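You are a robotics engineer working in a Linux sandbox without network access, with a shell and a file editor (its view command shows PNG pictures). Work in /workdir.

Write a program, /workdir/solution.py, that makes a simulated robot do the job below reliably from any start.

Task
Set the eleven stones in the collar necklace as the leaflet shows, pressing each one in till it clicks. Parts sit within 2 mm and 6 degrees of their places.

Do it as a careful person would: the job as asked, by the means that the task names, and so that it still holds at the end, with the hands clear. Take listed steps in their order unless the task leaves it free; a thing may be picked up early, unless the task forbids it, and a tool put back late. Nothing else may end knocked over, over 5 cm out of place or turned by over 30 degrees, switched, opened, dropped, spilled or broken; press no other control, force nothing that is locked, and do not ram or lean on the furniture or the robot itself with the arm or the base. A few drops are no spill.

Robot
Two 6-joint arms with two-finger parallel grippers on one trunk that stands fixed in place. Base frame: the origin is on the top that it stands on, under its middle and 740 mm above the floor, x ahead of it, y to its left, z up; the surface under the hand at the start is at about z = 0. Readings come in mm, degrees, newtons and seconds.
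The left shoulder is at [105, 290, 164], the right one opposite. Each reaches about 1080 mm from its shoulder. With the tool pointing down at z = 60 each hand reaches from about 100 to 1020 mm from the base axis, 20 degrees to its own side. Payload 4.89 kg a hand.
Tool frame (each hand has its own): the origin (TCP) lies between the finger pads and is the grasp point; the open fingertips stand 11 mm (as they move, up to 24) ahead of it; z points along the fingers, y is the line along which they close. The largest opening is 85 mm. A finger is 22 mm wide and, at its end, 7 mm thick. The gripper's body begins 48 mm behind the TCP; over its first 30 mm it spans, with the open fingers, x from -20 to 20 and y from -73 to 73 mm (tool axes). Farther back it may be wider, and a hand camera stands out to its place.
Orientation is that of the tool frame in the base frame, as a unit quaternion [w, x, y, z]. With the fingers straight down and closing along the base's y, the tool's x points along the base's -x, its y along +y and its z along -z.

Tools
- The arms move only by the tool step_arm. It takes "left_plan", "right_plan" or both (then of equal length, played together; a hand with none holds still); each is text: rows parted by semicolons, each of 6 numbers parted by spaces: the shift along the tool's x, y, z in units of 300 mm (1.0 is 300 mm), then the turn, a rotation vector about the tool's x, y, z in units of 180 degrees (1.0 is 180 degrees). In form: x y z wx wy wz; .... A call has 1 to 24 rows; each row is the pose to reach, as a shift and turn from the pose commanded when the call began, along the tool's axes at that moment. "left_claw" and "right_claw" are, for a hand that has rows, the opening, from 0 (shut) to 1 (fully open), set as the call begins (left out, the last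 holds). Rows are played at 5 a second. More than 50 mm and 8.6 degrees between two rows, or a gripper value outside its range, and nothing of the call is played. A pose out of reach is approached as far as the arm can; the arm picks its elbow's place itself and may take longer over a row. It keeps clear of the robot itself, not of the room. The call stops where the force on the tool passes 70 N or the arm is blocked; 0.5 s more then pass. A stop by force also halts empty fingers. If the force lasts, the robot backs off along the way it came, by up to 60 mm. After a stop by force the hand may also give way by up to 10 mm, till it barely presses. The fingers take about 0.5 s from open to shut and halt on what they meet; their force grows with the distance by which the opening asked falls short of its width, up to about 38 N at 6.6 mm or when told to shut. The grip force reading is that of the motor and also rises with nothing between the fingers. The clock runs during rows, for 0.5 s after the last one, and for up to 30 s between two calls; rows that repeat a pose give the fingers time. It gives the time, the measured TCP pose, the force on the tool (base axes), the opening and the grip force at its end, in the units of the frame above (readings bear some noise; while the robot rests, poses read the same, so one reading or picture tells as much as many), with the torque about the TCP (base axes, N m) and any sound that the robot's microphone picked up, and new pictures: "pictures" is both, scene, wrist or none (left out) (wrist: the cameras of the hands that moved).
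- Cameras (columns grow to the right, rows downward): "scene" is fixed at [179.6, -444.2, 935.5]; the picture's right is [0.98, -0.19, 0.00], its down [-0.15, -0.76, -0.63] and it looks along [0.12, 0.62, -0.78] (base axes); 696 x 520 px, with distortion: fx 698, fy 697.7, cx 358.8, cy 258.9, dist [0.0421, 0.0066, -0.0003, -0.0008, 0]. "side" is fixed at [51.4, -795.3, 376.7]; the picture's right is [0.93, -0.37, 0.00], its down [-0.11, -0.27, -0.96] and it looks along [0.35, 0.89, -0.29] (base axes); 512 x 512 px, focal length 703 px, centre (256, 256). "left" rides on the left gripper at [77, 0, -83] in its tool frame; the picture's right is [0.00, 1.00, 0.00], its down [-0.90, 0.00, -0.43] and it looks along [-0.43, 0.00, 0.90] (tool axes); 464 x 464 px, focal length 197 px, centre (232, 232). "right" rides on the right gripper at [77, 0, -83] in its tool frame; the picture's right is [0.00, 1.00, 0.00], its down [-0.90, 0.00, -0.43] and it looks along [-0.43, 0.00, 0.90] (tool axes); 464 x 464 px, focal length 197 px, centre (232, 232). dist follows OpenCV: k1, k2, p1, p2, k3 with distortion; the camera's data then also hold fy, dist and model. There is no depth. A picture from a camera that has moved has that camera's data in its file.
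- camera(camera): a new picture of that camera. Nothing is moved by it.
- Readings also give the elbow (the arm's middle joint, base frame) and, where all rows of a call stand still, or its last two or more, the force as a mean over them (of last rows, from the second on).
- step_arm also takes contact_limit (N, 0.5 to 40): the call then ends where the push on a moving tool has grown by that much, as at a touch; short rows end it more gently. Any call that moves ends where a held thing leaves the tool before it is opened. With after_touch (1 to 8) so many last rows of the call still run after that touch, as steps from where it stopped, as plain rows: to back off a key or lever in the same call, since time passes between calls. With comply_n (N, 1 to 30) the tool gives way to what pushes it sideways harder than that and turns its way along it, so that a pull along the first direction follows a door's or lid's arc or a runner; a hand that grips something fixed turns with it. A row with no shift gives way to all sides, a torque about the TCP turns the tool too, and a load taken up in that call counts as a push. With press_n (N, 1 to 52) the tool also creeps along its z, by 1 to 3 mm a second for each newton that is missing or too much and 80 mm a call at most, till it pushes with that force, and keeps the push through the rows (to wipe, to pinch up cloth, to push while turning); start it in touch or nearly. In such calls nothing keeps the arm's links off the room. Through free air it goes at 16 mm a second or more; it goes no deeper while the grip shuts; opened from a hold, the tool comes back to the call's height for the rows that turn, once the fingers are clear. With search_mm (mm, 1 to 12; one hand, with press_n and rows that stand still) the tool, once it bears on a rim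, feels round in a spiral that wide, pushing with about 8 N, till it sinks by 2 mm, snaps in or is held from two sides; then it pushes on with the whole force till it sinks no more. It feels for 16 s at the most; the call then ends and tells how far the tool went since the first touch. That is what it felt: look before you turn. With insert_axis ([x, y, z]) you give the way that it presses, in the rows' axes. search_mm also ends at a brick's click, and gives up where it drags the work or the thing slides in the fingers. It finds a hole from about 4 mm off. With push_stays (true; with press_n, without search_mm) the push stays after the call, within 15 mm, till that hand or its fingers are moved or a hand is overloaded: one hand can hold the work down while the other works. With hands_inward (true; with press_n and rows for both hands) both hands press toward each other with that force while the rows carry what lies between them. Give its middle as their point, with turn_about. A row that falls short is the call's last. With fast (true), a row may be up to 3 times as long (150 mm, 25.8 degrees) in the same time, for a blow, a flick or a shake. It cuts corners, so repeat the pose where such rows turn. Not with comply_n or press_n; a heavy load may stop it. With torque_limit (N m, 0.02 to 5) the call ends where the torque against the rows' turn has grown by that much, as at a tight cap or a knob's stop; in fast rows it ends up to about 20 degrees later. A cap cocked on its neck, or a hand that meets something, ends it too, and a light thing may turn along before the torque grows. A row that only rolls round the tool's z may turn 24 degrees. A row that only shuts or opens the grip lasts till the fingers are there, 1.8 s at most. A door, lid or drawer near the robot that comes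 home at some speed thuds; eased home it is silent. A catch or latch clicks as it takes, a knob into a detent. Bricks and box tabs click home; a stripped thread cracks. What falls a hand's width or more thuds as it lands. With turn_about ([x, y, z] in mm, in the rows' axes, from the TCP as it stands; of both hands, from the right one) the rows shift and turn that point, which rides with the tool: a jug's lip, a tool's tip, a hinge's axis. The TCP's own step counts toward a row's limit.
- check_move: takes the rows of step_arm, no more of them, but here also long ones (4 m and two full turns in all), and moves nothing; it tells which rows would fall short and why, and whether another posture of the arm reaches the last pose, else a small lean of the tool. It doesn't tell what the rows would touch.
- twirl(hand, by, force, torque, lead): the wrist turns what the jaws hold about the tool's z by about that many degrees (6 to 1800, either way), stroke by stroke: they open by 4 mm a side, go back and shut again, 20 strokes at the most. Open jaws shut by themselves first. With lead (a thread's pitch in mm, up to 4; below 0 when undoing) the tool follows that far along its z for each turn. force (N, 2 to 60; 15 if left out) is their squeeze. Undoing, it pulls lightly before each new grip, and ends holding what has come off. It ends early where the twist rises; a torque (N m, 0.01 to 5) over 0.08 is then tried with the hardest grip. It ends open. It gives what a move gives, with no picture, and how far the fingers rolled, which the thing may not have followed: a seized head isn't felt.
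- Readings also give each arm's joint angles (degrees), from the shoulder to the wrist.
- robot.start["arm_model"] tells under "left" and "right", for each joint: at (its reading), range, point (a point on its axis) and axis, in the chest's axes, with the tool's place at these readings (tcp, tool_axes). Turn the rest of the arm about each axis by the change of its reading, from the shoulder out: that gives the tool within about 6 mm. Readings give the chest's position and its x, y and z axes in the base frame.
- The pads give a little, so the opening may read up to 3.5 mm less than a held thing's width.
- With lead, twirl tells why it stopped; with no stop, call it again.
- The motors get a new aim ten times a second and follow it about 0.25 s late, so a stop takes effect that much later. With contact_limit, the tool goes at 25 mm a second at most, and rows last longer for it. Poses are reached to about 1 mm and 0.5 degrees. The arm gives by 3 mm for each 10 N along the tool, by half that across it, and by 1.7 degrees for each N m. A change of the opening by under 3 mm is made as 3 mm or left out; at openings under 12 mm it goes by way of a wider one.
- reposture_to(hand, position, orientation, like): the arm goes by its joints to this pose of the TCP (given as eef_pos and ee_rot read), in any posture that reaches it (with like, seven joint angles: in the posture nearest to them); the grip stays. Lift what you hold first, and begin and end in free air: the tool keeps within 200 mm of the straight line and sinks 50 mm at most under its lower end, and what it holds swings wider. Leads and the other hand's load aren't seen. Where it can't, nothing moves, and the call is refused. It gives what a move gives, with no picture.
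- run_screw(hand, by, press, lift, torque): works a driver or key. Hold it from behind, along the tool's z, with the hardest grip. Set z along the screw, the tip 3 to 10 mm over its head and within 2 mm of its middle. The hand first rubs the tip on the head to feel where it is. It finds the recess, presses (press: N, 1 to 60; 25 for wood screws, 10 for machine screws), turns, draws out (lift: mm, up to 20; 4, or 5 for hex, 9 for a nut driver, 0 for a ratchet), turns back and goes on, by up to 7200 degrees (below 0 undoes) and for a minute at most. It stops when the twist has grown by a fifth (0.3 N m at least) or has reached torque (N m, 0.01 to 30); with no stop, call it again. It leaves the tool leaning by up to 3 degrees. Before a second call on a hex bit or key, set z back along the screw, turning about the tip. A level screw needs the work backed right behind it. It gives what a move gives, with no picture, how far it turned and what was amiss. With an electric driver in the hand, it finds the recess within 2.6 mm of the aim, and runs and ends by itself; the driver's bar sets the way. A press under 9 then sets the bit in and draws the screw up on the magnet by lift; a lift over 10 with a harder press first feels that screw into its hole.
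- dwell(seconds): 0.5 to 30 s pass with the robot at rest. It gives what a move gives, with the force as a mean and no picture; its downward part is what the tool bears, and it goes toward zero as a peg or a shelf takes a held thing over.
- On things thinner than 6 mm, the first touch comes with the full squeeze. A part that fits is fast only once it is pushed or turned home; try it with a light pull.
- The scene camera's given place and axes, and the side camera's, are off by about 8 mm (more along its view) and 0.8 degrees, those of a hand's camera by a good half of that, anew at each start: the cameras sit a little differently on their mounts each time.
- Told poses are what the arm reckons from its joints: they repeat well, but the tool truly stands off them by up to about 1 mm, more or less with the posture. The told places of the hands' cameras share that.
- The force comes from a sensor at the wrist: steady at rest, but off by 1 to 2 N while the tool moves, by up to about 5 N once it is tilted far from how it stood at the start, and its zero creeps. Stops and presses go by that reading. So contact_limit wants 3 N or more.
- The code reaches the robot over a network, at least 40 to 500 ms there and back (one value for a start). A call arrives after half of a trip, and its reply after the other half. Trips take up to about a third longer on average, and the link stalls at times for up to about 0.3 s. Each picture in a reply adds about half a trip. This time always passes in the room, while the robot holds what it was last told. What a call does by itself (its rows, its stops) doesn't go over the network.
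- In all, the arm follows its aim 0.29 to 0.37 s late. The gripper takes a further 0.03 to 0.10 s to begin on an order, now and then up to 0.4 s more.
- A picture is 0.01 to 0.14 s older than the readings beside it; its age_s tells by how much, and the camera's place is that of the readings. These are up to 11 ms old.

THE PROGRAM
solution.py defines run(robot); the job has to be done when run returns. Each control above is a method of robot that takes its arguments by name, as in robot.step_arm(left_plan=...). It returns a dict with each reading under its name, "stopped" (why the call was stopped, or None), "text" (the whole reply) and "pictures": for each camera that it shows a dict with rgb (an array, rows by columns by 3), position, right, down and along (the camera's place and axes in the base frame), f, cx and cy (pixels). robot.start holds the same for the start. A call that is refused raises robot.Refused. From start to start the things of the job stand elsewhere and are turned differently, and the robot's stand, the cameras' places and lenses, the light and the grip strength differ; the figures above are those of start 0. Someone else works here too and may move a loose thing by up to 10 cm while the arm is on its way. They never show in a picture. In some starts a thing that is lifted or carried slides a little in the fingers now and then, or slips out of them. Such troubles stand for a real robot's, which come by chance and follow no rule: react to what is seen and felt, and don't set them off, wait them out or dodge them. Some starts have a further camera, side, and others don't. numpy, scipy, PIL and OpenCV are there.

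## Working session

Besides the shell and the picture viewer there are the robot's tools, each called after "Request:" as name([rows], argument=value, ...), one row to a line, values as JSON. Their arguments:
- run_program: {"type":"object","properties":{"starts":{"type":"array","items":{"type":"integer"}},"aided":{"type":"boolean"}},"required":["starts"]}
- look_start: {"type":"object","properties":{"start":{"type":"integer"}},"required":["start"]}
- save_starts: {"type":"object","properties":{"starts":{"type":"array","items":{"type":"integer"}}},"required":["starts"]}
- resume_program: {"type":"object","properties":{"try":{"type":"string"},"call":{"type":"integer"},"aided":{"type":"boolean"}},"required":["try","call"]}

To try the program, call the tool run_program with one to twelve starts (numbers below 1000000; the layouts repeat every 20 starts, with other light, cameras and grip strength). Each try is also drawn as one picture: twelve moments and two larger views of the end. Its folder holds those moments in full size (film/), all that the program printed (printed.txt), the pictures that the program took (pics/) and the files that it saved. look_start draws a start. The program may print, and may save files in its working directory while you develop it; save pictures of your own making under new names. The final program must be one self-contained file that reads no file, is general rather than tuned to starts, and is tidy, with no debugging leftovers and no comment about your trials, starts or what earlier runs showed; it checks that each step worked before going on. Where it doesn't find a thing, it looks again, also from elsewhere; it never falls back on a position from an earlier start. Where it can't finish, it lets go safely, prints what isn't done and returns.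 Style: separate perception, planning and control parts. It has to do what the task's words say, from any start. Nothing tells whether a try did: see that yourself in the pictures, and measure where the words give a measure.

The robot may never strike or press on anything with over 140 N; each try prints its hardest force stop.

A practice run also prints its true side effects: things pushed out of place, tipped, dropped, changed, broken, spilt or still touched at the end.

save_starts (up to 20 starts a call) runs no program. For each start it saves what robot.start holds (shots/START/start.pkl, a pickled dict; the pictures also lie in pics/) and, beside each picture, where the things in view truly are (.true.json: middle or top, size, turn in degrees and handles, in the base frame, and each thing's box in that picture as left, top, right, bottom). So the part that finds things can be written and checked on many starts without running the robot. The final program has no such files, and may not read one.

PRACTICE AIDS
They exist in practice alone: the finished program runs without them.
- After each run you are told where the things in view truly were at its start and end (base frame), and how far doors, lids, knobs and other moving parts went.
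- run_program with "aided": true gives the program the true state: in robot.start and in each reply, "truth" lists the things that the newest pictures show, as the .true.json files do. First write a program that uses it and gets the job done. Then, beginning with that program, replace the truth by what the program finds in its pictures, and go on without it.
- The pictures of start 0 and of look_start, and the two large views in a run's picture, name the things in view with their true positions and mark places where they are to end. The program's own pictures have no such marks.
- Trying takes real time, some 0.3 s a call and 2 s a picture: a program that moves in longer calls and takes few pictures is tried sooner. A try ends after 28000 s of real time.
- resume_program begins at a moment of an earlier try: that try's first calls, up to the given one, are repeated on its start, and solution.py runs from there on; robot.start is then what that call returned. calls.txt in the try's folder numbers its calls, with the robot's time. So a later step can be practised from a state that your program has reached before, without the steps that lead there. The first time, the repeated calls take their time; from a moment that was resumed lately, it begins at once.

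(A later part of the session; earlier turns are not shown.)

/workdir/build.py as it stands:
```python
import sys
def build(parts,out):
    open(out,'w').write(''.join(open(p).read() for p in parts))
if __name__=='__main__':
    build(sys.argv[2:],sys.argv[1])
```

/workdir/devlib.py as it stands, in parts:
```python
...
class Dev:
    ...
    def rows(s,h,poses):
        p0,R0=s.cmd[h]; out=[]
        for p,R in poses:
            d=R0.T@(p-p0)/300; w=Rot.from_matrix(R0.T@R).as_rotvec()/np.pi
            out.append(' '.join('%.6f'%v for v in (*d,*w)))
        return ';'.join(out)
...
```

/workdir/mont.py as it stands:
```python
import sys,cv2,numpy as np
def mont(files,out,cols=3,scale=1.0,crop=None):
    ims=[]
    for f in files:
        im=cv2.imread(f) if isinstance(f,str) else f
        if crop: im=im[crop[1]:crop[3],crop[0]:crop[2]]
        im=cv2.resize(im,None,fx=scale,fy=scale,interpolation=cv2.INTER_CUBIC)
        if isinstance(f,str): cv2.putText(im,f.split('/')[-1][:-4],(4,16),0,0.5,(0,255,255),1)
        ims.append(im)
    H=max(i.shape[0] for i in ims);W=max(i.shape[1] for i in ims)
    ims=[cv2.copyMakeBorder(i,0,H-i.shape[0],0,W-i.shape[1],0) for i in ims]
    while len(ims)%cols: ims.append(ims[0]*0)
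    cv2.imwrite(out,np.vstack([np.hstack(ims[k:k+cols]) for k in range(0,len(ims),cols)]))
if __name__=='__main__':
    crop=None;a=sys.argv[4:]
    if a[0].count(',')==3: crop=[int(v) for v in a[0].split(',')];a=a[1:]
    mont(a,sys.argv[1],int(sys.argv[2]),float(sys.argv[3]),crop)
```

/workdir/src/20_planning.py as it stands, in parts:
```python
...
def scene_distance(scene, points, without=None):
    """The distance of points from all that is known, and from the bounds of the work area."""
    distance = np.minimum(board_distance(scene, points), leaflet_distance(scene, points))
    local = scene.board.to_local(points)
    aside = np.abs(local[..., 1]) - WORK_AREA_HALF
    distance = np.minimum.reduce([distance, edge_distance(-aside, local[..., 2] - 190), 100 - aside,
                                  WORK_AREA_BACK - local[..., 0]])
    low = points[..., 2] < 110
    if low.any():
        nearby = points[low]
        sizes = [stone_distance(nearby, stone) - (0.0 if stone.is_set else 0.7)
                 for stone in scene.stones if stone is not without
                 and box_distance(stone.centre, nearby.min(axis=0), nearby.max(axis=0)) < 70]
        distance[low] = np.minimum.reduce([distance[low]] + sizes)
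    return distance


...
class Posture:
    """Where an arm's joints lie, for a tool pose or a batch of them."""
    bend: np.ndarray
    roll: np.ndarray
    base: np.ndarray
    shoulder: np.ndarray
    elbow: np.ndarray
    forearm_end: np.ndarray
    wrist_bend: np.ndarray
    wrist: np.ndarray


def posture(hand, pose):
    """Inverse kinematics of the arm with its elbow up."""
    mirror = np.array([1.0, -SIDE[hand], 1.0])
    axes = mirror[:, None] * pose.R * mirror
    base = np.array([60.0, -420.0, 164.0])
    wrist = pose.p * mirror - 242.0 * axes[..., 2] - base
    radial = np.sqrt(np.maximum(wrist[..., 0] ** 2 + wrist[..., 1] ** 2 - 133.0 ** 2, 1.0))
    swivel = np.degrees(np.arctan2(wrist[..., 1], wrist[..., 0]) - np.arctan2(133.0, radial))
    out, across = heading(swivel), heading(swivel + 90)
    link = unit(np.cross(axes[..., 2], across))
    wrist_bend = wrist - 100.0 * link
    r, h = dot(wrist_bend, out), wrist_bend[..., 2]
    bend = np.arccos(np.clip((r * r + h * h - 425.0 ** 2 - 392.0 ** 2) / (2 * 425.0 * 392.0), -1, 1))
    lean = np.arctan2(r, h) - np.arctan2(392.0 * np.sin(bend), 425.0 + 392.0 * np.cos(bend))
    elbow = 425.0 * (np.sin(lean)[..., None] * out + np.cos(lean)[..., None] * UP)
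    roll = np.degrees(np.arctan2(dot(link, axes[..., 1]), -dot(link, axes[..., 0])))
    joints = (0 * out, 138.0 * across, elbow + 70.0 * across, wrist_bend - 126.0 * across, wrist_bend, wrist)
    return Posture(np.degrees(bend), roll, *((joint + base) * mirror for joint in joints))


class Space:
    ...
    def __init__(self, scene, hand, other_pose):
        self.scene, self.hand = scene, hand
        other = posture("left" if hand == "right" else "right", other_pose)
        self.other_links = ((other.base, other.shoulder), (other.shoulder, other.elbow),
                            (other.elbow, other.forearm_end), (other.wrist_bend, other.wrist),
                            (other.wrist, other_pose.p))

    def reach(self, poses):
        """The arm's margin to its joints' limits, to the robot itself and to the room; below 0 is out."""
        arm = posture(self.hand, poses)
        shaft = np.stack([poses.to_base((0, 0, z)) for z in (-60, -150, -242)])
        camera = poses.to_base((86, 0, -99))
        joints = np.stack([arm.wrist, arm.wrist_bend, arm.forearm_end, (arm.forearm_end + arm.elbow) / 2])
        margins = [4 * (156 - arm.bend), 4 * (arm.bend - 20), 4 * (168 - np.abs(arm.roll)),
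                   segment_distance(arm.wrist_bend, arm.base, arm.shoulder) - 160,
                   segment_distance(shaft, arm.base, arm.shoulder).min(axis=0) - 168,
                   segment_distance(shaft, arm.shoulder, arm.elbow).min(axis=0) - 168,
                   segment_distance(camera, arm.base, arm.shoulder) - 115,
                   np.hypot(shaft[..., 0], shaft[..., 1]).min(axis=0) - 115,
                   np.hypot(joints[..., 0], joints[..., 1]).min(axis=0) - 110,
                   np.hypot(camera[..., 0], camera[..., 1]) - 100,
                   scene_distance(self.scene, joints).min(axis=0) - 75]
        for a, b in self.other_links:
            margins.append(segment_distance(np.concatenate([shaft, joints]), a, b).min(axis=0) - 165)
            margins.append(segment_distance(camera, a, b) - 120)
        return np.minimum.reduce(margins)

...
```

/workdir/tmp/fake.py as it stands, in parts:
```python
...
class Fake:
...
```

Request:
run_program(starts=[1,5,7,9], aided=true)

```text
start 1: the program ran to its end; ended at 123 s after 45 calls; force stops 0; side effects: none; picture: runs/009_start1/film.png
truly, at the start (base frame, mm): carnelian stone middle [356.0, 207.0, 9.0], turned 1.0 degrees; turquoise stone middle [247.0, -339.0, 9.0], turned 173.0 degrees; turquoise stone middle [456.0, 212.0, 9.0], turned -54.0 degrees; moonstone stone middle [239.0, 154.0, 20.0], turned -144.0 degrees; moonstone stone middle [251.0, -122.0, 20.0], turned -82.0 degrees; lapis stone middle [414.0, -339.0, 8.0], turned -129.0 degrees; lapis stone middle [301.0, 47.0, 20.0], turned -40.0 degrees; amber stone middle [220.0, 69.0, 9.0], turned 91.0 degrees; amber stone middle [292.0, -181.0, 20.0], turned 73.0 degrees; jade stone middle [215.0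, -56.0, 8.0], turned 67.0 degrees; jade stone middle [455.0, -179.0, 20.0], turned -112.0 degrees; collar necklace leaflet middle [615.0, -6.0, 133.0], turned -85.0 degrees; setting board middle [355.0, -65.0, 10.0], turned -90.0 degrees; collar necklace middle [357.0, -65.0, 16.0], turned -90.0 degrees
truly, at the end (base frame, mm): carnelian stone middle [356.0, 207.0, 9.0], turned 1.0 degrees; turquoise stone middle [247.0, -339.0, 9.0], turned 173.0 degrees; turquoise stone middle [532.0, 250.0, 12.0], turned -66.0 degrees; moonstone stone middle [239.0, 154.0, 20.0], turned -144.0 degrees; moonstone stone middle [251.0, -122.0, 20.0], turned -82.0 degrees; lapis stone middle [414.0, -339.0, 8.0], turned -129.0 degrees; lapis stone middle [301.0, 47.0, 20.0], turned -40.0 degrees; amber stone middle [220.0, 69.0, 9.0], turned 91.0 degrees; amber stone middle [292.0, -181.0, 20.0], turned 73.0 degrees; jade stone middle [215.0, -56.0, 8.0], turned 67.0 degrees; jade stone middle [455.0, -179.0, 20.0], turned -112.0 degrees
11
t 122.4 33

start 5: the program ran to its end; ended at 141 s after 52 calls; force stops 0; side effects: none; picture: runs/009_start5/film.png
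truly, at the start (base frame, mm): carnelian stone middle [271.0, 28.0, 21.0], turned -127.0 degrees; turquoise stone middle [216.0, -256.0, 9.0], turned -49.0 degrees; turquoise stone middle [258.0, -137.0, 21.0], turned -2.0 degrees; moonstone stone middle [356.0, 31.0, 20.0], turned -103.0 degrees; moonstone stone middle [214.0, 49.0, 8.0], turned -175.0 degrees; lapis stone middle [228.0, -322.0, 10.0], turned -79.0 degrees; lapis stone middle [463.0, 57.0, 20.0], turned -99.0 degrees; amber stone middle [139.0, -57.0, 9.0], turned 87.0 degrees; amber stone middle [401.0, 56.0, 20.0], turned -164.0 degrees; jade stone middle [436.0, -361.0, 8.0], turned -174.0 degrees; jade stone middle [237.0, 212.0, 8.0], turned -179.0 degrees; collar necklace leaflet middle [620.0, 1.0, 133.0], turned -87.0 degrees; setting board middle [355.0, -65.0, 10.0], turned -90.0 degrees; collar necklace middle [357.0, -65.0, 16.0], turned -90.0 degrees
truly, at the end (base frame, mm): carnelian stone middle [271.0, 28.0, 21.0], turned -127.0 degrees; turquoise stone middle [216.0, -256.0, 9.0], turned -49.0 degrees; turquoise stone middle [258.0, -137.0, 21.0], turned -2.0 degrees; moonstone stone middle [356.0, 31.0, 20.0], turned -103.0 degrees; moonstone stone middle [214.0, 49.0, 8.0], turned -175.0 degrees; lapis stone middle [228.0, -322.0, 10.0], turned -79.0 degrees; lapis stone middle [463.0, 57.0, 20.0], turned -99.0 degrees; amber stone middle [139.0, -57.0, 9.0], turned 87.0 degrees; amber stone middle [401.0, 56.0, 20.0], turned -164.0 degrees; jade stone middle [436.0, -361.0, 8.0], turned -174.0 degrees; jade stone middle [237.0, 212.0, 8.0], turned -179.0 degrees
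11
t 140.8 39

start 7: the program ran to its end; ended at 121 s after 46 calls; force stops 0; side effects: none; picture: runs/009_start7/film.png
truly, at the start (base frame, mm): carnelian stone middle [310.0, 39.0, 21.0], turned -140.0 degrees; turquoise stone middle [479.0, -326.0, 11.0], turned 88.0 degrees; turquoise stone middle [270.0, -78.0, 22.0], turned 115.0 degrees; moonstone stone middle [368.0, -174.0, 20.0], turned -155.0 degrees; moonstone stone middle [506.0, -92.0, 8.0], turned -171.0 degrees; lapis stone middle [383.0, 49.0, 20.0], turned -100.0 degrees; lapis stone middle [466.0, 28.0, 20.0], turned 129.0 degrees; amber stone middle [352.0, 236.0, 8.0], turned 164.0 degrees; amber stone middle [245.0, 66.0, 20.0], turned 145.0 degrees; jade stone middle [406.0, -173.0, 20.0], turned -114.0 degrees; jade stone middle [268.0, -128.0, 20.0], turned -166.0 degrees; collar necklace leaflet middle [619.0, -24.0, 133.0], turned -92.0 degrees; setting board middle [355.0, -65.0, 10.0], turned -90.0 degrees; collar necklace middle [357.0, -65.0, 16.0], turned -90.0 degrees
truly, at the end (base frame, mm): carnelian stone middle [310.0, 39.0, 21.0], turned -140.0 degrees; turquoise stone middle [479.0, -326.0, 11.0], turned 88.0 degrees; turquoise stone middle [270.0, -78.0, 22.0], turned 115.0 degrees; moonstone stone middle [368.0, -174.0, 20.0], turned -155.0 degrees; moonstone stone middle [506.0, -92.0, 8.0], turned -171.0 degrees; lapis stone middle [383.0, 49.0, 20.0], turned -100.0 degrees; lapis stone middle [466.0, 28.0, 20.0], turned 129.0 degrees; amber stone middle [352.0, 236.0, 8.0], turned 164.0 degrees; amber stone middle [245.0, 66.0, 20.0], turned 145.0 degrees; jade stone middle [406.0, -173.0, 20.0], turned -114.0 degrees; jade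 stone middle [268.0, -128.0, 20.0], turned -166.0 degrees
11
t 121.2 36

start 9: the program ran to its end; ended at 133 s after 51 calls; force stops 0; side effects: none; picture: runs/009_start9/film.png
truly, at the start (base frame, mm): carnelian stone middle [317.0, 240.0, 9.0], turned 144.0 degrees; turquoise stone middle [391.0, -317.0, 21.0], turned 12.0 degrees; turquoise stone middle [283.0, -139.0, 21.0], turned -102.0 degrees; moonstone stone middle [188.0, 84.0, 8.0], turned -99.0 degrees; moonstone stone middle [465.0, -276.0, 20.0], turned -86.0 degrees; lapis stone middle [474.0, -327.0, 10.0], turned 33.0 degrees; lapis stone middle [206.0, 24.0, 8.0], turned 9.0 degrees; amber stone middle [353.0, 187.0, 20.0], turned 140.0 degrees; amber stone middle [252.0, -38.0, 20.0], turned 173.0 degrees; jade stone middle [499.0, -160.0, 8.0], turned 128.0 degrees; jade stone middle [422.0, 219.0, 8.0], turned -171.0 degrees; collar necklace leaflet middle [603.0, -45.0, 133.0], turned -90.0 degrees; setting board middle [355.0, -65.0, 10.0], turned -90.0 degrees; collar necklace middle [357.0, -65.0, 16.0], turned -90.0 degrees
truly, at the end (base frame, mm): carnelian stone middle [317.0, 240.0, 9.0], turned 144.0 degrees; turquoise stone middle [391.0, -317.0, 21.0], turned 12.0 degrees; turquoise stone middle [283.0, -139.0, 21.0], turned -102.0 degrees; moonstone stone middle [188.0, 84.0, 8.0], turned -99.0 degrees; moonstone stone middle [465.0, -276.0, 20.0], turned -86.0 degrees; lapis stone middle [474.0, -327.0, 10.0], turned 33.0 degrees; lapis stone middle [206.0, 24.0, 8.0], turned 9.0 degrees; amber stone middle [353.0, 187.0, 20.0], turned 140.0 degrees; amber stone middle [252.0, -38.0, 20.0], turned 173.0 degrees; jade stone middle [499.0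, -160.0, 8.0], turned 128.0 degrees; jade stone middle [422.0, 219.0, 8.0], turned -171.0 degrees; collar necklace leaflet middle [603.0, -45.0, 133.0], turned -90.0 degrees
11
the left arm was stopped: stopped in row 4 (left hand): the arm was blocked (forearm on something outside); the commanded pose is now the measured one [195.81427064   9.14589829  40.88930934] [119.  103.2 101.2]
t 132.8 38
```

```bash
ls /workdir/runs
```

```text
002_start1
003_start0
004_start0
005_start0
007_start0
008_start0
009_start1
009_start5
009_start7
009_start9
```

```bash
cd /workdir && cut -c1-260 runs/009_start9/calls.txt | sed -n 36,48p; ls runs/009_start9/film
```

```text
36 88.4 s step_arm
37 89.5 s step_arm
38 94.1 s step_arm
39 96.0 s step_arm
40 100.1 s step_arm
41 102.4 s step_arm
42 106.5 s step_arm
43 111.0 s step_arm
44 112.9 s step_arm
45 114.8 s step_arm
46 118.1 s step_arm
47 120.8 s step_arm
48 123.6 s step_arm
00_0s.png
01_10s.png
02_20s.png
03_33s.png
04_47s.png
05_63s.png
06_70s.png
07_81s.png
08_94s.png
09_107s.png
10_121s.png
11_133s.png
```

View /workdir/runs/009_start9/film.png

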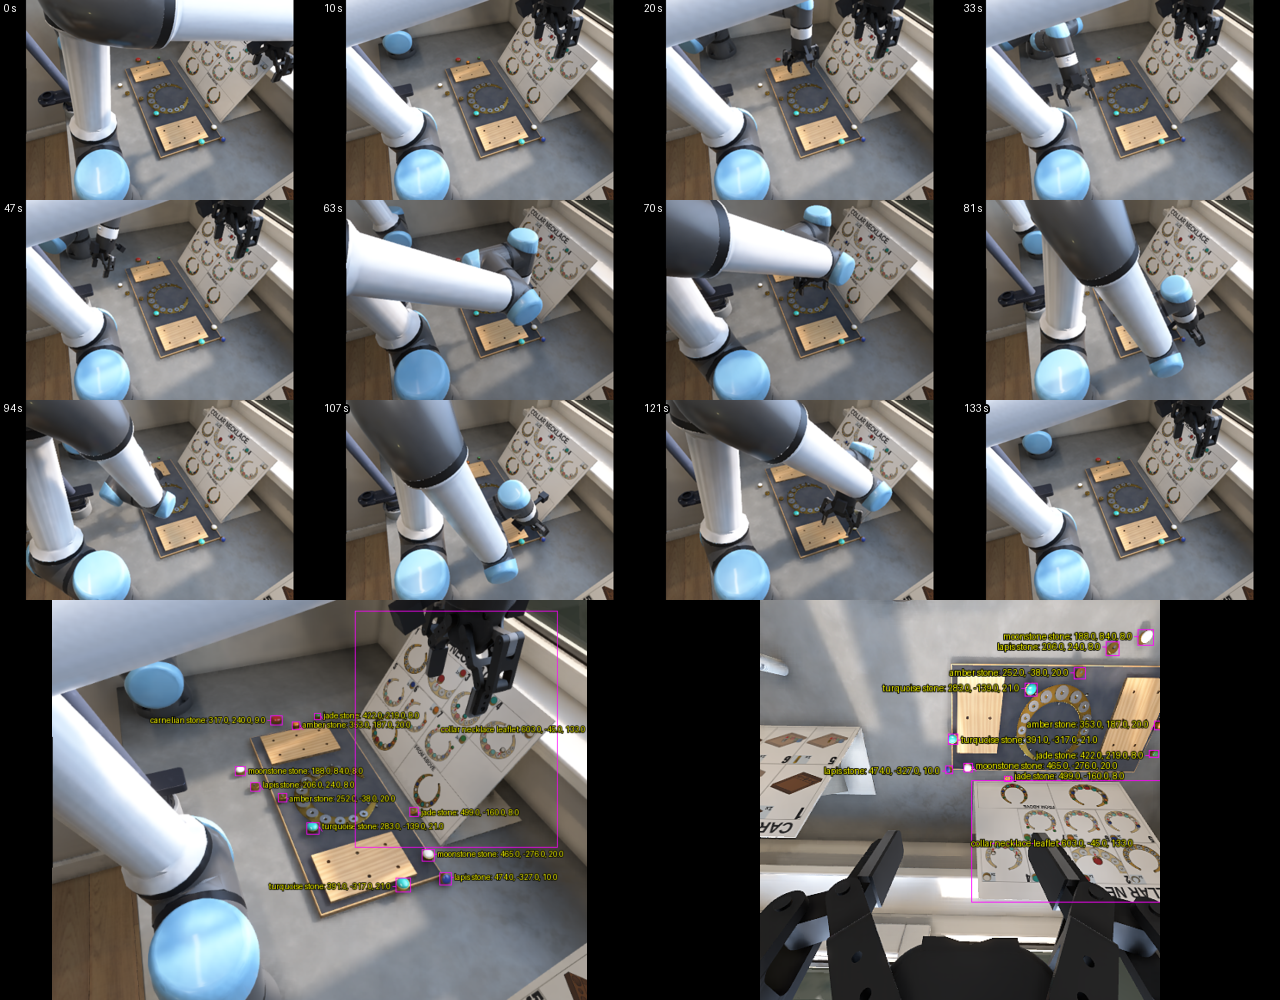

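```bash
cd /workdir/tmp && python3 - <<'E'
import fake, sys
import solution as S, numpy as np
np.set_printoptions(precision=0,suppress=True,linewidth=200)
old=S.Arm.follow
def f(self,rows,opening=None,picture=False):
    if np.linalg.norm(rows[-1].p-[195.8,9.1,40.9])<2:
        for r in [self.pose]+rows:
            P=S.posture(self.hand,r); print(r.p,(r.R[:,2]*100),'elbow',P.elbow,'fe',P.forearm_end,'wb',P.wrist_bend,'w',P.wrist,round(float(P.bend)))
    old(self,rows,opening,picture)
S.Arm.follow=f
S.run(fake.Fake(9))
E
cd /workdir; python3 mont.py tmp/m.png 3 0.9 shots/9/pics/000_scene.png shots/9/pics/000_side.png shots/1/pics/000_side.png shots/2/pics/000_side.png shots/3/pics/000_side.png shots/4/pics/000_side.png 2>&1 | tail -1; ls shots/*/pics/000_side.png
```

```text
11
[119. 115.  41.] [-40. -14. -91.] elbow [-38. 403. 583.] fe [208. 308. 286.] wb [136. 205. 286.] w [215. 150. 260.] 149
[119. 115.  75.] [-40. -14. -91.] elbow [-74. 428. 573.] fe [208. 308. 321.] wb [136. 205. 321.] w [215. 150. 295.] 146
[119. 115. 110.] [-40. -14. -91.] elbow [-101.  447.  563.] fe [208. 308. 355.] wb [136. 205. 355.] w [215. 150. 329.] 142
[124. 109. 110.] [-36. -15. -92.] elbow [-99. 449. 563.] fe [206. 305. 354.] wb [132. 203. 354.] w [211. 146. 333.] 142
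[128. 103. 110.] [-33. -16. -93.] elbow [-97. 451. 564.] fe [204. 302. 353.] wb [128. 202. 353.] w [207. 143. 335.] 142
[132.  97. 110.] [-29. -17. -94.] elbow [-95. 453. 565.] fe [202. 299. 351.] wb [124. 200. 351.] w [202. 139. 338.] 143
[136.  91. 110.] [-25. -18. -95.] elbow [-92. 455. 566.] fe [200. 296. 348.] wb [119. 198. 348.] w [196. 135. 340.] 143
[140.  86. 110.] [-21. -19. -96.] elbow [-89. 456. 567.] fe [198. 292. 346.] wb [115. 197. 346.] w [191. 132. 342.] 143
[145.  79. 110.] [-17. -20. -97.] elbow [-85. 456. 568.] fe [195. 288. 343.] wb [111. 195. 343.] w [185. 128. 344.] 143
[149.  73. 110.] [-12. -21. -97.] elbow [-80. 456. 570.] fe [193. 284. 339.] wb [107. 192. 339.] w [179. 124. 345.] 143
[153.  68. 110.] [ -8. -22. -97.] elbow [-76. 456. 571.] fe [192. 280. 336.] wb [103. 190. 336.] w [174. 120. 345.] 143
[158.  62. 110.] [ -4. -22. -97.] elbow [-70. 454. 573.] fe [190. 275. 332.] wb [ 99. 188. 332.] w [167. 116. 346.] 144
[162.  56. 110.] [  1. -23. -97.] elbow [-63. 452. 575.] fe [188. 269. 328.] wb [ 94. 185. 328.] w [161. 112. 345.] 144
[166.  50. 110.] [  4. -24. -97.] elbow [-58. 449. 577.] fe [186. 264. 324.] wb [ 91. 182. 324.] w [155. 108. 345.] 144
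[170.  44. 110.] [  9. -24. -97.] elbow [-51. 444. 580.] fe [184. 258. 319.] wb [ 87. 178. 319.] w [149. 103. 344.] 144
[175.  38. 110.] [ 13. -25. -96.] elbow [-44. 439. 582.] fe [183. 252. 314.] wb [ 83. 174. 314.] w [143.  99. 342.] 144
[179.  33. 110.] [ 17. -26. -95.] elbow [-37. 433. 583.] fe [181. 246. 310.] wb [ 80. 171. 310.] w [138.  95. 340.] 144
[183.  27. 110.] [ 21. -26. -94.] elbow [-30. 426. 585.] fe [180. 240. 304.] wb [ 77. 166. 304.] w [132.  90. 338.] 143
[188.  21. 110.] [ 25. -26. -93.] elbow [-23. 418. 587.] fe [179. 233. 299.] wb [ 74. 162. 299.] w [126.  85. 335.] 143
[191.  15. 110.] [ 29. -27. -92.] elbow [-17. 410. 588.] fe [177. 226. 294.] wb [ 72. 158. 294.] w [122.  80. 333.] 143
[196.   9. 110.] [ 32. -27. -91.] elbow [-10. 401. 589.] fe [176. 219. 289.] wb [ 69. 153. 289.] w [117.  75. 329.] 143
[196.   9.  75.] [ 32. -27. -91.] elbow [ 15. 360. 588.] fe [176. 219. 254.] wb [ 69. 153. 254.] w [117.  75. 295.] 145
[196.   9.  41.] [ 32. -27. -91.] elbow [ 43. 315. 581.] fe [176. 219. 220.] wb [ 69. 153. 220.] w [117.  75. 260.] 146
t 119.89999999999999 0
shots/0/pics/000_side.png
shots/1/pics/000_side.png
shots/10/pics/000_side.png
shots/11/pics/000_side.png
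shots/12/pics/000_side.png
shots/13/pics/000_side.png
shots/14/pics/000_side.png
shots/15/pics/000_side.png
shots/16/pics/000_side.png
shots/18/pics/000_side.png
shots/19/pics/000_side.png
shots/2/pics/000_side.png
shots/20/pics/000_side.png
shots/21/pics/000_side.png
shots/3/pics/000_side.png
shots/37/pics/000_side.png
shots/4/pics/000_side.png
shots/5/pics/000_side.png
shots/57/pics/000_side.png
shots/6/pics/000_side.png
shots/7/pics/000_side.png
shots/8/pics/000_side.png
shots/9/pics/000_side.png
```

```bash
cd /workdir && python3 - <<'E'
s=open('src/20_planning.py').read()
s=s.replace("    elbow: np.ndarray\n","    elbow: np.ndarray\n    forearm_start: np.ndarray\n")
s=s.replace("joints = (0 * out, 138.0 * across, elbow + 70.0 * across, wrist_bend - 126.0 * across, wrist_bend, wrist)",
"joints = (0 * out, 138.0 * across, elbow + 70.0 * across, elbow + 7.0 * across,\n              wrist_bend - 126.0 * across, wrist_bend, wrist)")
s=s.replace("(other.elbow, other.forearm_end)","(other.forearm_start, other.forearm_end)")
s=s.replace("joints = np.stack([arm.wrist, arm.wrist_bend, arm.forearm_end, (arm.forearm_end + arm.elbow) / 2])",
"joints = np.stack([arm.wrist, arm.wrist_bend, arm.forearm_end, arm.forearm_start,\n                           (arm.forearm_end + arm.forearm_start) / 2])")
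s=s.replace("100 - aside","145 - aside")
open('src/20_planning.py','w').write(s)
E
python3 build.py solution.py src/00_head.py src/20_planning.py src/30_arm.py d1.py; cd tmp && python3 fake.py 0 2 3 4 6 8 9 10 11 12 13 14 15 16 37 18 19 | grep -v '^11\|^t '
```

```text
0 42 32 0.7871747016906738
2 44 32 0.7871794700622559
3 39 29 0.7279739379882812
4 40 29 0.658935546875
6 35 26 0.5360009670257568
8 43 32 0.7835261821746826
9 51 38 1.0765626430511475
10 41 29 0.6436893939971924
12 44 35 0.8512084484100342
13 45 32 0.8371767997741699
14 54 41 1.1310169696807861
15 47 35 0.8719785213470459
16 42 32 0.8820781707763672
37 43 32 0.8200893402099609
18 43 32 0.8675801753997803
19 43 32 0.8697230815887451
```

Request:
run_program(starts=[0,2,3,8,10,12,13,14,15,16,37,19], aided=true)

```text
start 0: the program ran to its end; ended at 119 s after 44 calls; force stops 0; side effects: none; picture: runs/010_start0/film.png
truly, at the start (base frame, mm): carnelian stone middle [265.0, 20.0, 21.0], turned 11.0 degrees; turquoise stone middle [278.0, -15.0, 21.0], turned -178.0 degrees; turquoise stone middle [195.0, 271.0, 9.0], turned -21.0 degrees; moonstone stone middle [236.0, -64.0, 20.0], turned 11.0 degrees; moonstone stone middle [319.0, -274.0, 8.0], turned 91.0 degrees; lapis stone middle [221.0, -225.0, 8.0], turned -29.0 degrees; lapis stone middle [282.0, 316.0, 8.0], turned -173.0 degrees; amber stone middle [382.0, 136.0, 20.0], turned -43.0 degrees; amber stone middle [207.0, 31.0, 8.0], turned -136.0 degrees; jade stone middle [263.0, 79.0, 20.0], turned -47.0 degrees; jade stone middle [436.0, 242.0, 20.0], turned 29.0 degrees; collar necklace leaflet middle [630.0, 84.0, 133.0], turned -90.0 degrees; setting board middle [355.0, 35.0, 10.0], turned -90.0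 degrees; collar necklace middle [357.0, 35.0, 16.0], turned -90.0 degrees
truly, at the end (base frame, mm): carnelian stone middle [265.0, 20.0, 21.0], turned 11.0 degrees; turquoise stone middle [278.0, -15.0, 21.0], turned -178.0 degrees; turquoise stone middle [195.0, 271.0, 9.0], turned -21.0 degrees; moonstone stone middle [236.0, -64.0, 20.0], turned 11.0 degrees; moonstone stone middle [319.0, -274.0, 8.0], turned 91.0 degrees; lapis stone middle [221.0, -225.0, 8.0], turned -29.0 degrees; lapis stone middle [282.0, 316.0, 8.0], turned -173.0 degrees; amber stone middle [382.0, 136.0, 20.0], turned -43.0 degrees; amber stone middle [207.0, 31.0, 8.0], turned -136.0 degrees; jade stone middle [263.0, 79.0, 20.0], turned -47.0 degrees; jade stone middle [436.0, 242.0, 20.0], turned 29.0 degrees; collar necklace leaflet middle [630.0, 84.0, 133.0], turned -90.0 degrees
11
t 118.9 33

start 2: the program ran to its end; ended at 115 s after 45 calls; force stops 0; side effects: none; picture: runs/010_start2/film.png
truly, at the start (base frame, mm): carnelian stone middle [213.0, -139.0, 9.0], turned 75.0 degrees; turquoise stone middle [272.0, -97.0, 21.0], turned -126.0 degrees; turquoise stone middle [256.0, -188.0, 21.0], turned -63.0 degrees; moonstone stone middle [238.0, 224.0, 8.0], turned -80.0 degrees; moonstone stone middle [214.0, -78.0, 8.0], turned -121.0 degrees; lapis stone middle [269.0, -371.0, 8.0], turned 126.0 degrees; lapis stone middle [415.0, 203.0, 8.0], turned 175.0 degrees; amber stone middle [193.0, 125.0, 8.0], turned 147.0 degrees; amber stone middle [211.0, -289.0, 8.0], turned -96.0 degrees; jade stone middle [251.0, -262.0, 20.0], turned 134.0 degrees; jade stone middle [454.0, -190.0, 20.0], turned 25.0 degrees; collar necklace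 leaflet middle [603.0, -100.0, 133.0], turned -94.0 degrees; care kit leaflet middle [464.0, -765.0, 133.0], turned -90.0 degrees; setting board middle [355.0, -65.0, 10.0], turned -90.0 degrees; collar necklace middle [357.0, -65.0, 16.0], turned -90.0 degrees; polish bottle middle [245.0, -710.0, 41.0], turned -90.0 degrees
truly, at the end (base frame, mm): carnelian stone middle [213.0, -139.0, 9.0], turned 75.0 degrees; turquoise stone middle [272.0, -97.0, 21.0], turned -126.0 degrees; turquoise stone middle [256.0, -188.0, 21.0], turned -63.0 degrees; moonstone stone middle [238.0, 224.0, 8.0], turned -80.0 degrees; moonstone stone middle [214.0, -78.0, 8.0], turned -121.0 degrees; lapis stone middle [269.0, -371.0, 8.0], turned 126.0 degrees; lapis stone middle [415.0, 203.0, 8.0], turned 175.0 degrees; amber stone middle [193.0, 125.0, 8.0], turned 147.0 degrees; amber stone middle [211.0, -289.0, 8.0], turned -96.0 degrees; jade stone middle [251.0, -262.0, 20.0], turned 134.0 degrees; jade stone middle [454.0, -190.0, 20.0], turned 25.0 degrees; collar necklace leaflet middle [603.0, -100.0, 133.0], turned -94.0 degrees
11
t 115.4 33

start 3: the program ran to its end; ended at 95 s after 41 calls; force stops 0; side effects: none; picture: runs/010_start3/film.png
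truly, at the start (base frame, mm): carnelian stone middle [284.0, 55.0, 23.0], turned -80.0 degrees; turquoise stone middle [366.0, -61.0, 21.0], turned 171.0 degrees; turquoise stone middle [452.0, 140.0, 21.0], turned 80.0 degrees; moonstone stone middle [274.0, -6.0, 20.0], turned 33.0 degrees; moonstone stone middle [312.0, 152.0, 20.0], turned -29.0 degrees; lapis stone middle [447.0, -152.0, 20.0], turned -43.0 degrees; lapis stone middle [258.0, 122.0, 20.0], turned -171.0 degrees; amber stone middle [411.0, 341.0, 8.0], turned -166.0 degrees; amber stone middle [261.0, -90.0, 20.0], turned -41.0 degrees; jade stone middle [422.0, -72.0, 20.0], turned -54.0 degrees; jade stone middle [212.0, -43.0, 8.0], turned 18.0 degrees; collar necklace leaflet middle [604.0, -26.0, 133.0], turned -92.0 degrees; setting board middle [355.0, 35.0, 10.0], turned -90.0 degrees
truly, at the end (base frame, mm): carnelian stone middle [284.0, 55.0, 23.0], turned -80.0 degrees; turquoise stone middle [366.0, -61.0, 21.0], turned 171.0 degrees; turquoise stone middle [452.0, 140.0, 21.0], turned 80.0 degrees; moonstone stone middle [274.0, -6.0, 20.0], turned 33.0 degrees; moonstone stone middle [312.0, 152.0, 20.0], turned -29.0 degrees; lapis stone middle [447.0, -152.0, 20.0], turned -43.0 degrees; lapis stone middle [258.0, 122.0, 20.0], turned -171.0 degrees; amber stone middle [411.0, 341.0, 8.0], turned -166.0 degrees; amber stone middle [261.0, -90.0, 20.0], turned -41.0 degrees; jade stone middle [422.0, -72.0, 20.0], turned -54.0 degrees; jade stone middle [212.0, -43.0, 8.0], turned 18.0 degrees
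11
t 94.7 30

start 8: the program ran to its end; ended at 123 s after 44 calls; force stops 0; side effects: none; picture: runs/010_start8/film.png
truly, at the start (base frame, mm): carnelian stone middle [277.0, 83.0, 21.0], turned -116.0 degrees; turquoise stone middle [414.0, -261.0, 9.0], turned -175.0 degrees; turquoise stone middle [205.0, 27.0, 9.0], turned 166.0 degrees; moonstone stone middle [292.0, 147.0, 20.0], turned -165.0 degrees; moonstone stone middle [442.0, 159.0, 20.0], turned 179.0 degrees; lapis stone middle [185.0, -76.0, 8.0], turned 109.0 degrees; lapis stone middle [227.0, 171.0, 10.0], turned -35.0 degrees; amber stone middle [360.0, 331.0, 8.0], turned 139.0 degrees; amber stone middle [258.0, -250.0, 8.0], turned -59.0 degrees; jade stone middle [332.0, 162.0, 20.0], turned -133.0 degrees; jade stone middle [271.0, 326.0, 8.0], turned 35.0 degrees; collar necklace leaflet middle [620.0, 83.0, 133.0], turned -88.0 degrees; setting board middle [355.0, 35.0, 10.0], turned -90.0 degrees; collar necklace middle [357.0, 35.0, 16.0], turned -90.0 degrees
truly, at the end (base frame, mm): carnelian stone middle [277.0, 83.0, 21.0], turned -116.0 degrees; turquoise stone middle [414.0, -261.0, 9.0], turned -175.0 degrees; turquoise stone middle [205.0, 27.0, 9.0], turned 166.0 degrees; moonstone stone middle [292.0, 147.0, 20.0], turned -165.0 degrees; moonstone stone middle [442.0, 159.0, 20.0], turned 179.0 degrees; lapis stone middle [185.0, -76.0, 8.0], turned 109.0 degrees; lapis stone middle [227.0, 171.0, 10.0], turned -35.0 degrees; amber stone middle [360.0, 331.0, 8.0], turned 139.0 degrees; amber stone middle [258.0, -250.0, 8.0], turned -59.0 degrees; jade stone middle [332.0, 162.0, 20.0], turned -133.0 degrees; jade stone middle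 [271.0, 326.0, 8.0], turned 35.0 degrees; collar necklace leaflet middle [620.0, 83.0, 133.0], turned -88.0 degrees
11
t 122.5 33

start 10: the program ran to its end; ended at 112 s after 42 calls; force stops 0; side effects: none; picture: runs/010_start10/film.png
truly, at the start (base frame, mm): carnelian stone middle [255.0, 95.0, 21.0], turned 122.0 degrees; turquoise stone middle [258.0, -257.0, 9.0], turned -87.0 degrees; turquoise stone middle [203.0, 127.0, 9.0], turned 32.0 degrees; moonstone stone middle [275.0, -15.0, 20.0], turned 38.0 degrees; moonstone stone middle [373.0, -77.0, 20.0], turned -6.0 degrees; lapis stone middle [209.0, -149.0, 8.0], turned 109.0 degrees; lapis stone middle [205.0, 225.0, 8.0], turned -62.0 degrees; amber stone middle [350.0, 338.0, 8.0], turned -105.0 degrees; amber stone middle [385.0, -233.0, 8.0], turned -60.0 degrees; jade stone middle [247.0, 38.0, 20.0], turned 160.0 degrees; jade stone middle [218.0, -44.0, 8.0], turned -20.0 degrees; collar necklace leaflet middle [608.0, 69.0, 133.0], turned -90.0 degrees; setting board middle [355.0, 35.0, 10.0], turned -90.0 degrees; collar necklace middle [357.0, 35.0, 16.0], turned -90.0 degrees
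truly, at the end (base frame, mm): carnelian stone middle [255.0, 95.0, 21.0], turned 122.0 degrees; turquoise stone middle [258.0, -257.0, 9.0], turned -87.0 degrees; turquoise stone middle [203.0, 127.0, 9.0], turned 32.0 degrees; moonstone stone middle [275.0, -15.0, 20.0], turned 38.0 degrees; moonstone stone middle [373.0, -77.0, 20.0], turned -6.0 degrees; lapis stone middle [209.0, -149.0, 8.0], turned 109.0 degrees; lapis stone middle [205.0, 225.0, 8.0], turned -62.0 degrees; amber stone middle [350.0, 338.0, 8.0], turned -105.0 degrees; amber stone middle [385.0, -233.0, 8.0], turned -60.0 degrees; jade stone middle [247.0, 38.0, 20.0], turned 160.0 degrees; jade stone middle [218.0, -44.0, 8.0], turned -20.0 degrees; collar necklace leaflet middle [608.0, 69.0, 133.0], turned -90.0 degrees
11
t 111.5 30

start 12: the program ran to its end; ended at 123 s after 45 calls; force stops 0; side effects: none; picture: runs/010_start12/film.png
truly, at the start (base frame, mm): carnelian stone middle [208.0, -159.0, 9.0], turned 1.0 degrees; turquoise stone middle [228.0, -221.0, 12.0], turned 57.0 degrees; turquoise stone middle [260.0, 220.0, 9.0], turned -112.0 degrees; moonstone stone middle [457.0, 77.0, 20.0], turned -48.0 degrees; moonstone stone middle [322.0, -367.0, 8.0], turned -179.0 degrees; lapis stone middle [385.0, -371.0, 8.0], turned -115.0 degrees; lapis stone middle [291.0, 63.0, 20.0], turned 88.0 degrees; amber stone middle [451.0, 187.0, 20.0], turned -146.0 degrees; amber stone middle [262.0, -5.0, 20.0], turned 86.0 degrees; jade stone middle [379.0, -311.0, 20.0], turned -34.0 degrees; jade stone middle [370.0, 200.0, 8.0], turned 157.0 degrees; collar necklace leaflet middle [603.0, -50.0, 133.0], turned -92.0 degrees; setting board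 middle [355.0, -65.0, 10.0], turned -90.0 degrees; collar necklace middle [357.0, -65.0, 16.0], turned -90.0 degrees
truly, at the end (base frame, mm): carnelian stone middle [208.0, -159.0, 9.0], turned 1.0 degrees; turquoise stone middle [228.0, -221.0, 12.0], turned 57.0 degrees; turquoise stone middle [260.0, 220.0, 9.0], turned -112.0 degrees; moonstone stone middle [457.0, 77.0, 20.0], turned -48.0 degrees; moonstone stone middle [322.0, -367.0, 8.0], turned -179.0 degrees; lapis stone middle [385.0, -371.0, 8.0], turned -115.0 degrees; lapis stone middle [291.0, 63.0, 20.0], turned 88.0 degrees; amber stone middle [451.0, 187.0, 20.0], turned -146.0 degrees; amber stone middle [262.0, -5.0, 20.0], turned 86.0 degrees; jade stone middle [379.0, -311.0, 20.0], turned -34.0 degrees; jade stone middle [370.0, 200.0, 8.0], turned 157.0 degrees; collar necklace leaflet middle [603.0, -50.0, 133.0], turned -92.0 degrees
11
t 123.0 36

start 13: the program ran to its end; ended at 122 s after 46 calls; force stops 0; side effects: none; picture: runs/010_start13/film.png
truly, at the start (base frame, mm): carnelian stone middle [237.0, -26.0, 21.0], turned 141.0 degrees; turquoise stone middle [387.0, -247.0, 9.0], turned -178.0 degrees; turquoise stone middle [259.0, -74.0, 21.0], turned 107.0 degrees; moonstone stone middle [202.0, 143.0, 8.0], turned -100.0 degrees; moonstone stone middle [238.0, -261.0, 8.0], turned 169.0 degrees; lapis stone middle [333.0, -278.0, 8.0], turned -166.0 degrees; lapis stone middle [307.0, 140.0, 20.0], turned -126.0 degrees; amber stone middle [185.0, 218.0, 8.0], turned 107.0 degrees; amber stone middle [228.0, -139.0, 9.0], turned -95.0 degrees; jade stone middle [328.0, -77.0, 20.0], turned 43.0 degrees; jade stone middle [223.0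, 257.0, 8.0], turned -10.0 degrees; collar necklace leaflet middle [607.0, 49.0, 133.0], turned -86.0 degrees; setting board middle [355.0, 35.0, 10.0], turned -90.0 degrees; collar necklace middle [357.0, 35.0, 16.0], turned -90.0 degrees
truly, at the end (base frame, mm): carnelian stone middle [237.0, -26.0, 21.0], turned 141.0 degrees; turquoise stone middle [387.0, -247.0, 9.0], turned -178.0 degrees; turquoise stone middle [286.0, -60.0, 21.0], turned 108.0 degrees; moonstone stone middle [202.0, 143.0, 8.0], turned -100.0 degrees; moonstone stone middle [238.0, -261.0, 8.0], turned 169.0 degrees; lapis stone middle [333.0, -278.0, 8.0], turned -166.0 degrees; lapis stone middle [307.0, 140.0, 20.0], turned -126.0 degrees; amber stone middle [185.0, 218.0, 8.0], turned 107.0 degrees; amber stone middle [228.0, -139.0, 9.0], turned -95.0 degrees; jade stone middle [328.0, -77.0, 20.0], turned 43.0 degrees; jade stone middle [223.0, 257.0, 8.0], turned -10.0 degrees; collar necklace leaflet middle [607.0, 49.0, 133.0], turned -86.0 degrees
11
t 122.3 33

start 14: the program ran to its end; ended at 152 s after 55 calls; force stops 0; side effects: none; picture: runs/010_start14/film.png
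truly, at the start (base frame, mm): carnelian stone middle [228.0, 78.0, 13.0], turned 58.0 degrees; turquoise stone middle [438.0, -327.0, 12.0], turned -104.0 degrees; turquoise stone middle [208.0, -164.0, 9.0], turned -150.0 degrees; moonstone stone middle [387.0, -171.0, 20.0], turned 12.0 degrees; moonstone stone middle [520.0, -282.0, 11.0], turned 87.0 degrees; lapis stone middle [469.0, -227.0, 20.0], turned 162.0 degrees; lapis stone middle [282.0, 212.0, 8.0], turned -162.0 degrees; amber stone middle [255.0, -14.0, 20.0], turned -177.0 degrees; amber stone middle [444.0, 43.0, 20.0], turned 86.0 degrees; jade stone middle [308.0, -194.0, 20.0], turned -37.0 degrees; jade stone middle [440.0, 232.0, 8.0], turned 79.0 degrees; collar necklace leaflet middle [613.0, -21.0, 133.0], turned -91.0 degrees; setting board middle [355.0, -65.0, 10.0], turned -90.0 degrees; collar necklace middle [357.0, -65.0, 16.0], turned -90.0 degrees
truly, at the end (base frame, mm): carnelian stone middle [228.0, 78.0, 13.0], turned 58.0 degrees; turquoise stone middle [438.0, -327.0, 12.0], turned -104.0 degrees; turquoise stone middle [208.0, -164.0, 9.0], turned -150.0 degrees; moonstone stone middle [387.0, -171.0, 20.0], turned 12.0 degrees; moonstone stone middle [520.0, -282.0, 11.0], turned 87.0 degrees; lapis stone middle [469.0, -227.0, 20.0], turned 162.0 degrees; lapis stone middle [282.0, 212.0, 8.0], turned -162.0 degrees; amber stone middle [255.0, -14.0, 20.0], turned -177.0 degrees; amber stone middle [444.0, 43.0, 20.0], turned 86.0 degrees; jade stone middle [308.0, -194.0, 20.0], turned -37.0 degrees; jade stone middle [440.0, 232.0, 8.0], turned 79.0 degrees
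11
t 152.1 42

start 15: the program ran to its end; ended at 120 s after 50 calls; force stops 0; side effects: none; picture: runs/010_start15/film.png
truly, at the start (base frame, mm): carnelian stone middle [321.0, -76.0, 21.0], turned -139.0 degrees; turquoise stone middle [448.0, -61.0, 21.0], turned -44.0 degrees; turquoise stone middle [400.0, 164.0, 21.0], turned -90.0 degrees; moonstone stone middle [381.0, 130.0, 20.0], turned 143.0 degrees; moonstone stone middle [186.0, -138.0, 8.0], turned 121.0 degrees; lapis stone middle [189.0, -91.0, 8.0], turned 101.0 degrees; lapis stone middle [204.0, 173.0, 8.0], turned -92.0 degrees; amber stone middle [213.0, 226.0, 8.0], turned -154.0 degrees; amber stone middle [482.0, -298.0, 8.0], turned -36.0 degrees; jade stone middle [239.0, 103.0, 20.0], turned 71.0 degrees; jade stone middle [238.0, 318.0, 8.0], turned -20.0 degrees; collar necklace leaflet middle [612.0, -18.0, 133.0], turned -93.0 degrees; window handle middle [779.0, -294.0, 587.0], turned to 0.0 degrees (shut 0.0, open 90.0); setting board middle [355.0, 35.0, 10.0], turned -90.0 degrees; collar necklace middle [357.0, 35.0, 16.0], turned -90.0 degrees
truly, at the end (base frame, mm): carnelian stone middle [321.0, -76.0, 21.0], turned -139.0 degrees; turquoise stone middle [448.0, -61.0, 21.0], turned -44.0 degrees; turquoise stone middle [400.0, 164.0, 21.0], turned -90.0 degrees; moonstone stone middle [381.0, 130.0, 20.0], turned 143.0 degrees; moonstone stone middle [186.0, -138.0, 8.0], turned 121.0 degrees; lapis stone middle [189.0, -91.0, 8.0], turned 101.0 degrees; lapis stone middle [204.0, 173.0, 8.0], turned -92.0 degrees; amber stone middle [213.0, 226.0, 8.0], turned -154.0 degrees; amber stone middle [482.0, -298.0, 8.0], turned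 -36.0 degrees; jade stone middle [239.0, 103.0, 20.0], turned 71.0 degrees; jade stone middle [238.0, 318.0, 8.0], turned -20.0 degrees; window handle middle [779.0, -294.0, 587.0], turned to 0.0 degrees (shut 0.0, open 90.0)
truly, parts that move: window handle turns from 0 (shut) to 90 (open) degrees: 0 at the start, 0 to 0 on the way, 0 at the end
11
t 119.5 36

start 16: the program ran to its end; ended at 106 s after 42 calls; force stops 0; side effects: none; picture: runs/010_start16/film.png
truly, at the start (base frame, mm): carnelian stone middle [301.0, 205.0, 9.0], turned -180.0 degrees; turquoise stone middle [255.0, -165.0, 21.0], turned -142.0 degrees; turquoise stone middle [416.0, -156.0, 21.0], turned 166.0 degrees; moonstone stone middle [379.0, 42.0, 20.0], turned -90.0 degrees; moonstone stone middle [204.0, -300.0, 8.0], turned 14.0 degrees; lapis stone middle [216.0, -212.0, 8.0], turned -143.0 degrees; lapis stone middle [249.0, 131.0, 20.0], turned 57.0 degrees; amber stone middle [271.0, 245.0, 8.0], turned 163.0 degrees; amber stone middle [221.0, 81.0, 8.0], turned 35.0 degrees; jade stone middle [352.0, -337.0, 8.0], turned 65.0 degrees; jade stone middle [367.0, 215.0, 8.0], turned -12.0 degrees; collar necklace leaflet middle [611.0, -84.0, 133.0], turned -88.0 degrees; setting board middle [355.0, -65.0, 10.0], turned -90.0 degrees; collar necklace middle [357.0, -65.0, 16.0], turned -90.0 degrees
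truly, at the end (base frame, mm): carnelian stone middle [301.0, 205.0, 9.0], turned -180.0 degrees; turquoise stone middle [255.0, -165.0, 21.0], turned -142.0 degrees; turquoise stone middle [416.0, -156.0, 21.0], turned 166.0 degrees; moonstone stone middle [379.0, 42.0, 20.0], turned -90.0 degrees; moonstone stone middle [204.0, -300.0, 8.0], turned 14.0 degrees; lapis stone middle [216.0, -212.0, 8.0], turned -143.0 degrees; lapis stone middle [249.0, 131.0, 20.0], turned 57.0 degrees; amber stone middle [271.0, 245.0, 8.0], turned 163.0 degrees; amber stone middle [221.0, 81.0, 8.0], turned 35.0 degrees; jade stone middle [352.0, -337.0, 8.0], turned 65.0 degrees; jade stone middle [367.0, 215.0, 8.0], turned -12.0 degrees; collar necklace leaflet middle [611.0, -84.0, 133.0], turned -88.0 degrees
11
t 105.6 33

start 37: the program ran to its end; ended at 104 s after 43 calls; force stops 0; side effects: none; picture: runs/010_start37/film.png
truly, at the start (base frame, mm): carnelian stone middle [414.0, 249.0, 9.0], turned -55.0 degrees; turquoise stone middle [409.0, -358.0, 9.0], turned 35.0 degrees; turquoise stone middle [222.0, -31.0, 9.0], turned -94.0 degrees; moonstone stone middle [434.0, -224.0, 21.0], turned -151.0 degrees; moonstone stone middle [366.0, -167.0, 20.0], turned 56.0 degrees; lapis stone middle [221.0, -243.0, 8.0], turned 119.0 degrees; lapis stone middle [241.0, 203.0, 8.0], turned 7.0 degrees; amber stone middle [320.0, 205.0, 9.0], turned -180.0 degrees; amber stone middle [277.0, -87.0, 22.0], turned 22.0 degrees; jade stone middle [288.0, -370.0, 8.0], turned 75.0 degrees; jade stone middle [219.0, -91.0, 8.0], turned -9.0 degrees; collar necklace leaflet middle [610.0, -3.0, 133.0], turned -95.0 degrees; setting board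 middle [355.0, -65.0, 10.0], turned -90.0 degrees; collar necklace middle [357.0, -65.0, 16.0], turned -90.0 degrees
truly, at the end (base frame, mm): carnelian stone middle [414.0, 249.0, 9.0], turned -55.0 degrees; turquoise stone middle [409.0, -358.0, 9.0], turned 35.0 degrees; turquoise stone middle [222.0, -31.0, 9.0], turned -94.0 degrees; moonstone stone middle [434.0, -224.0, 21.0], turned -151.0 degrees; moonstone stone middle [366.0, -167.0, 20.0], turned 56.0 degrees; lapis stone middle [221.0, -243.0, 8.0], turned 119.0 degrees; lapis stone middle [241.0, 203.0, 8.0], turned 7.0 degrees; amber stone middle [320.0, 205.0, 9.0], turned -180.0 degrees; amber stone middle [277.0, -87.0, 22.0], turned 22.0 degrees; jade stone middle [288.0, -370.0, 8.0], turned 75.0 degrees; jade stone middle [219.0, -91.0, 8.0], turned -9.0 degrees
11
t 104.4 33

start 19: the program ran to its end; ended at 112 s after 44 calls; force stops 0; side effects: none; picture: runs/010_start19/film.png
truly, at the start (base frame, mm): carnelian stone middle [197.0, 60.0, 9.0], turned 168.0 degrees; turquoise stone middle [400.0, -376.0, 9.0], turned 20.0 degrees; turquoise stone middle [300.0, 56.0, 21.0], turned -15.0 degrees; moonstone stone middle [448.0, 257.0, 8.0], turned 82.0 degrees; moonstone stone middle [258.0, 54.0, 20.0], turned -114.0 degrees; lapis stone middle [462.0, -310.0, 20.0], turned 38.0 degrees; lapis stone middle [243.0, -121.0, 20.0], turned 78.0 degrees; amber stone middle [264.0, 219.0, 8.0], turned -45.0 degrees; amber stone middle [461.0, 34.0, 20.0], turned 173.0 degrees; jade stone middle [348.0, -179.0, 20.0], turned -33.0 degrees; jade stone middle [387.0, 217.0, 8.0], turned 164.0 degrees; collar necklace leaflet middle [611.0, -79.0, 133.0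], turned -93.0 degrees; setting board middle [355.0, -65.0, 10.0], turned -90.0 degrees; collar necklace middle [357.0, -65.0, 16.0], turned -90.0 degrees
truly, at the end (base frame, mm): carnelian stone middle [197.0, 60.0, 9.0], turned 168.0 degrees; turquoise stone middle [400.0, -376.0, 9.0], turned 20.0 degrees; turquoise stone middle [300.0, 56.0, 21.0], turned -15.0 degrees; moonstone stone middle [448.0, 257.0, 8.0], turned 82.0 degrees; moonstone stone middle [258.0, 54.0, 20.0], turned -114.0 degrees; lapis stone middle [447.0, -214.0, 20.0], turned 78.0 degrees; lapis stone middle [243.0, -121.0, 20.0], turned 78.0 degrees; amber stone middle [264.0, 219.0, 8.0], turned -45.0 degrees; amber stone middle [461.0, 34.0, 20.0], turned 173.0 degrees; jade stone middle [348.0, -179.0, 20.0], turned -33.0 degrees; jade stone middle [387.0, 217.0, 8.0], turned 164.0 degrees; collar necklace leaflet middle [611.0, -79.0, 133.0], turned -93.0 degrees
11
t 111.8 33
```

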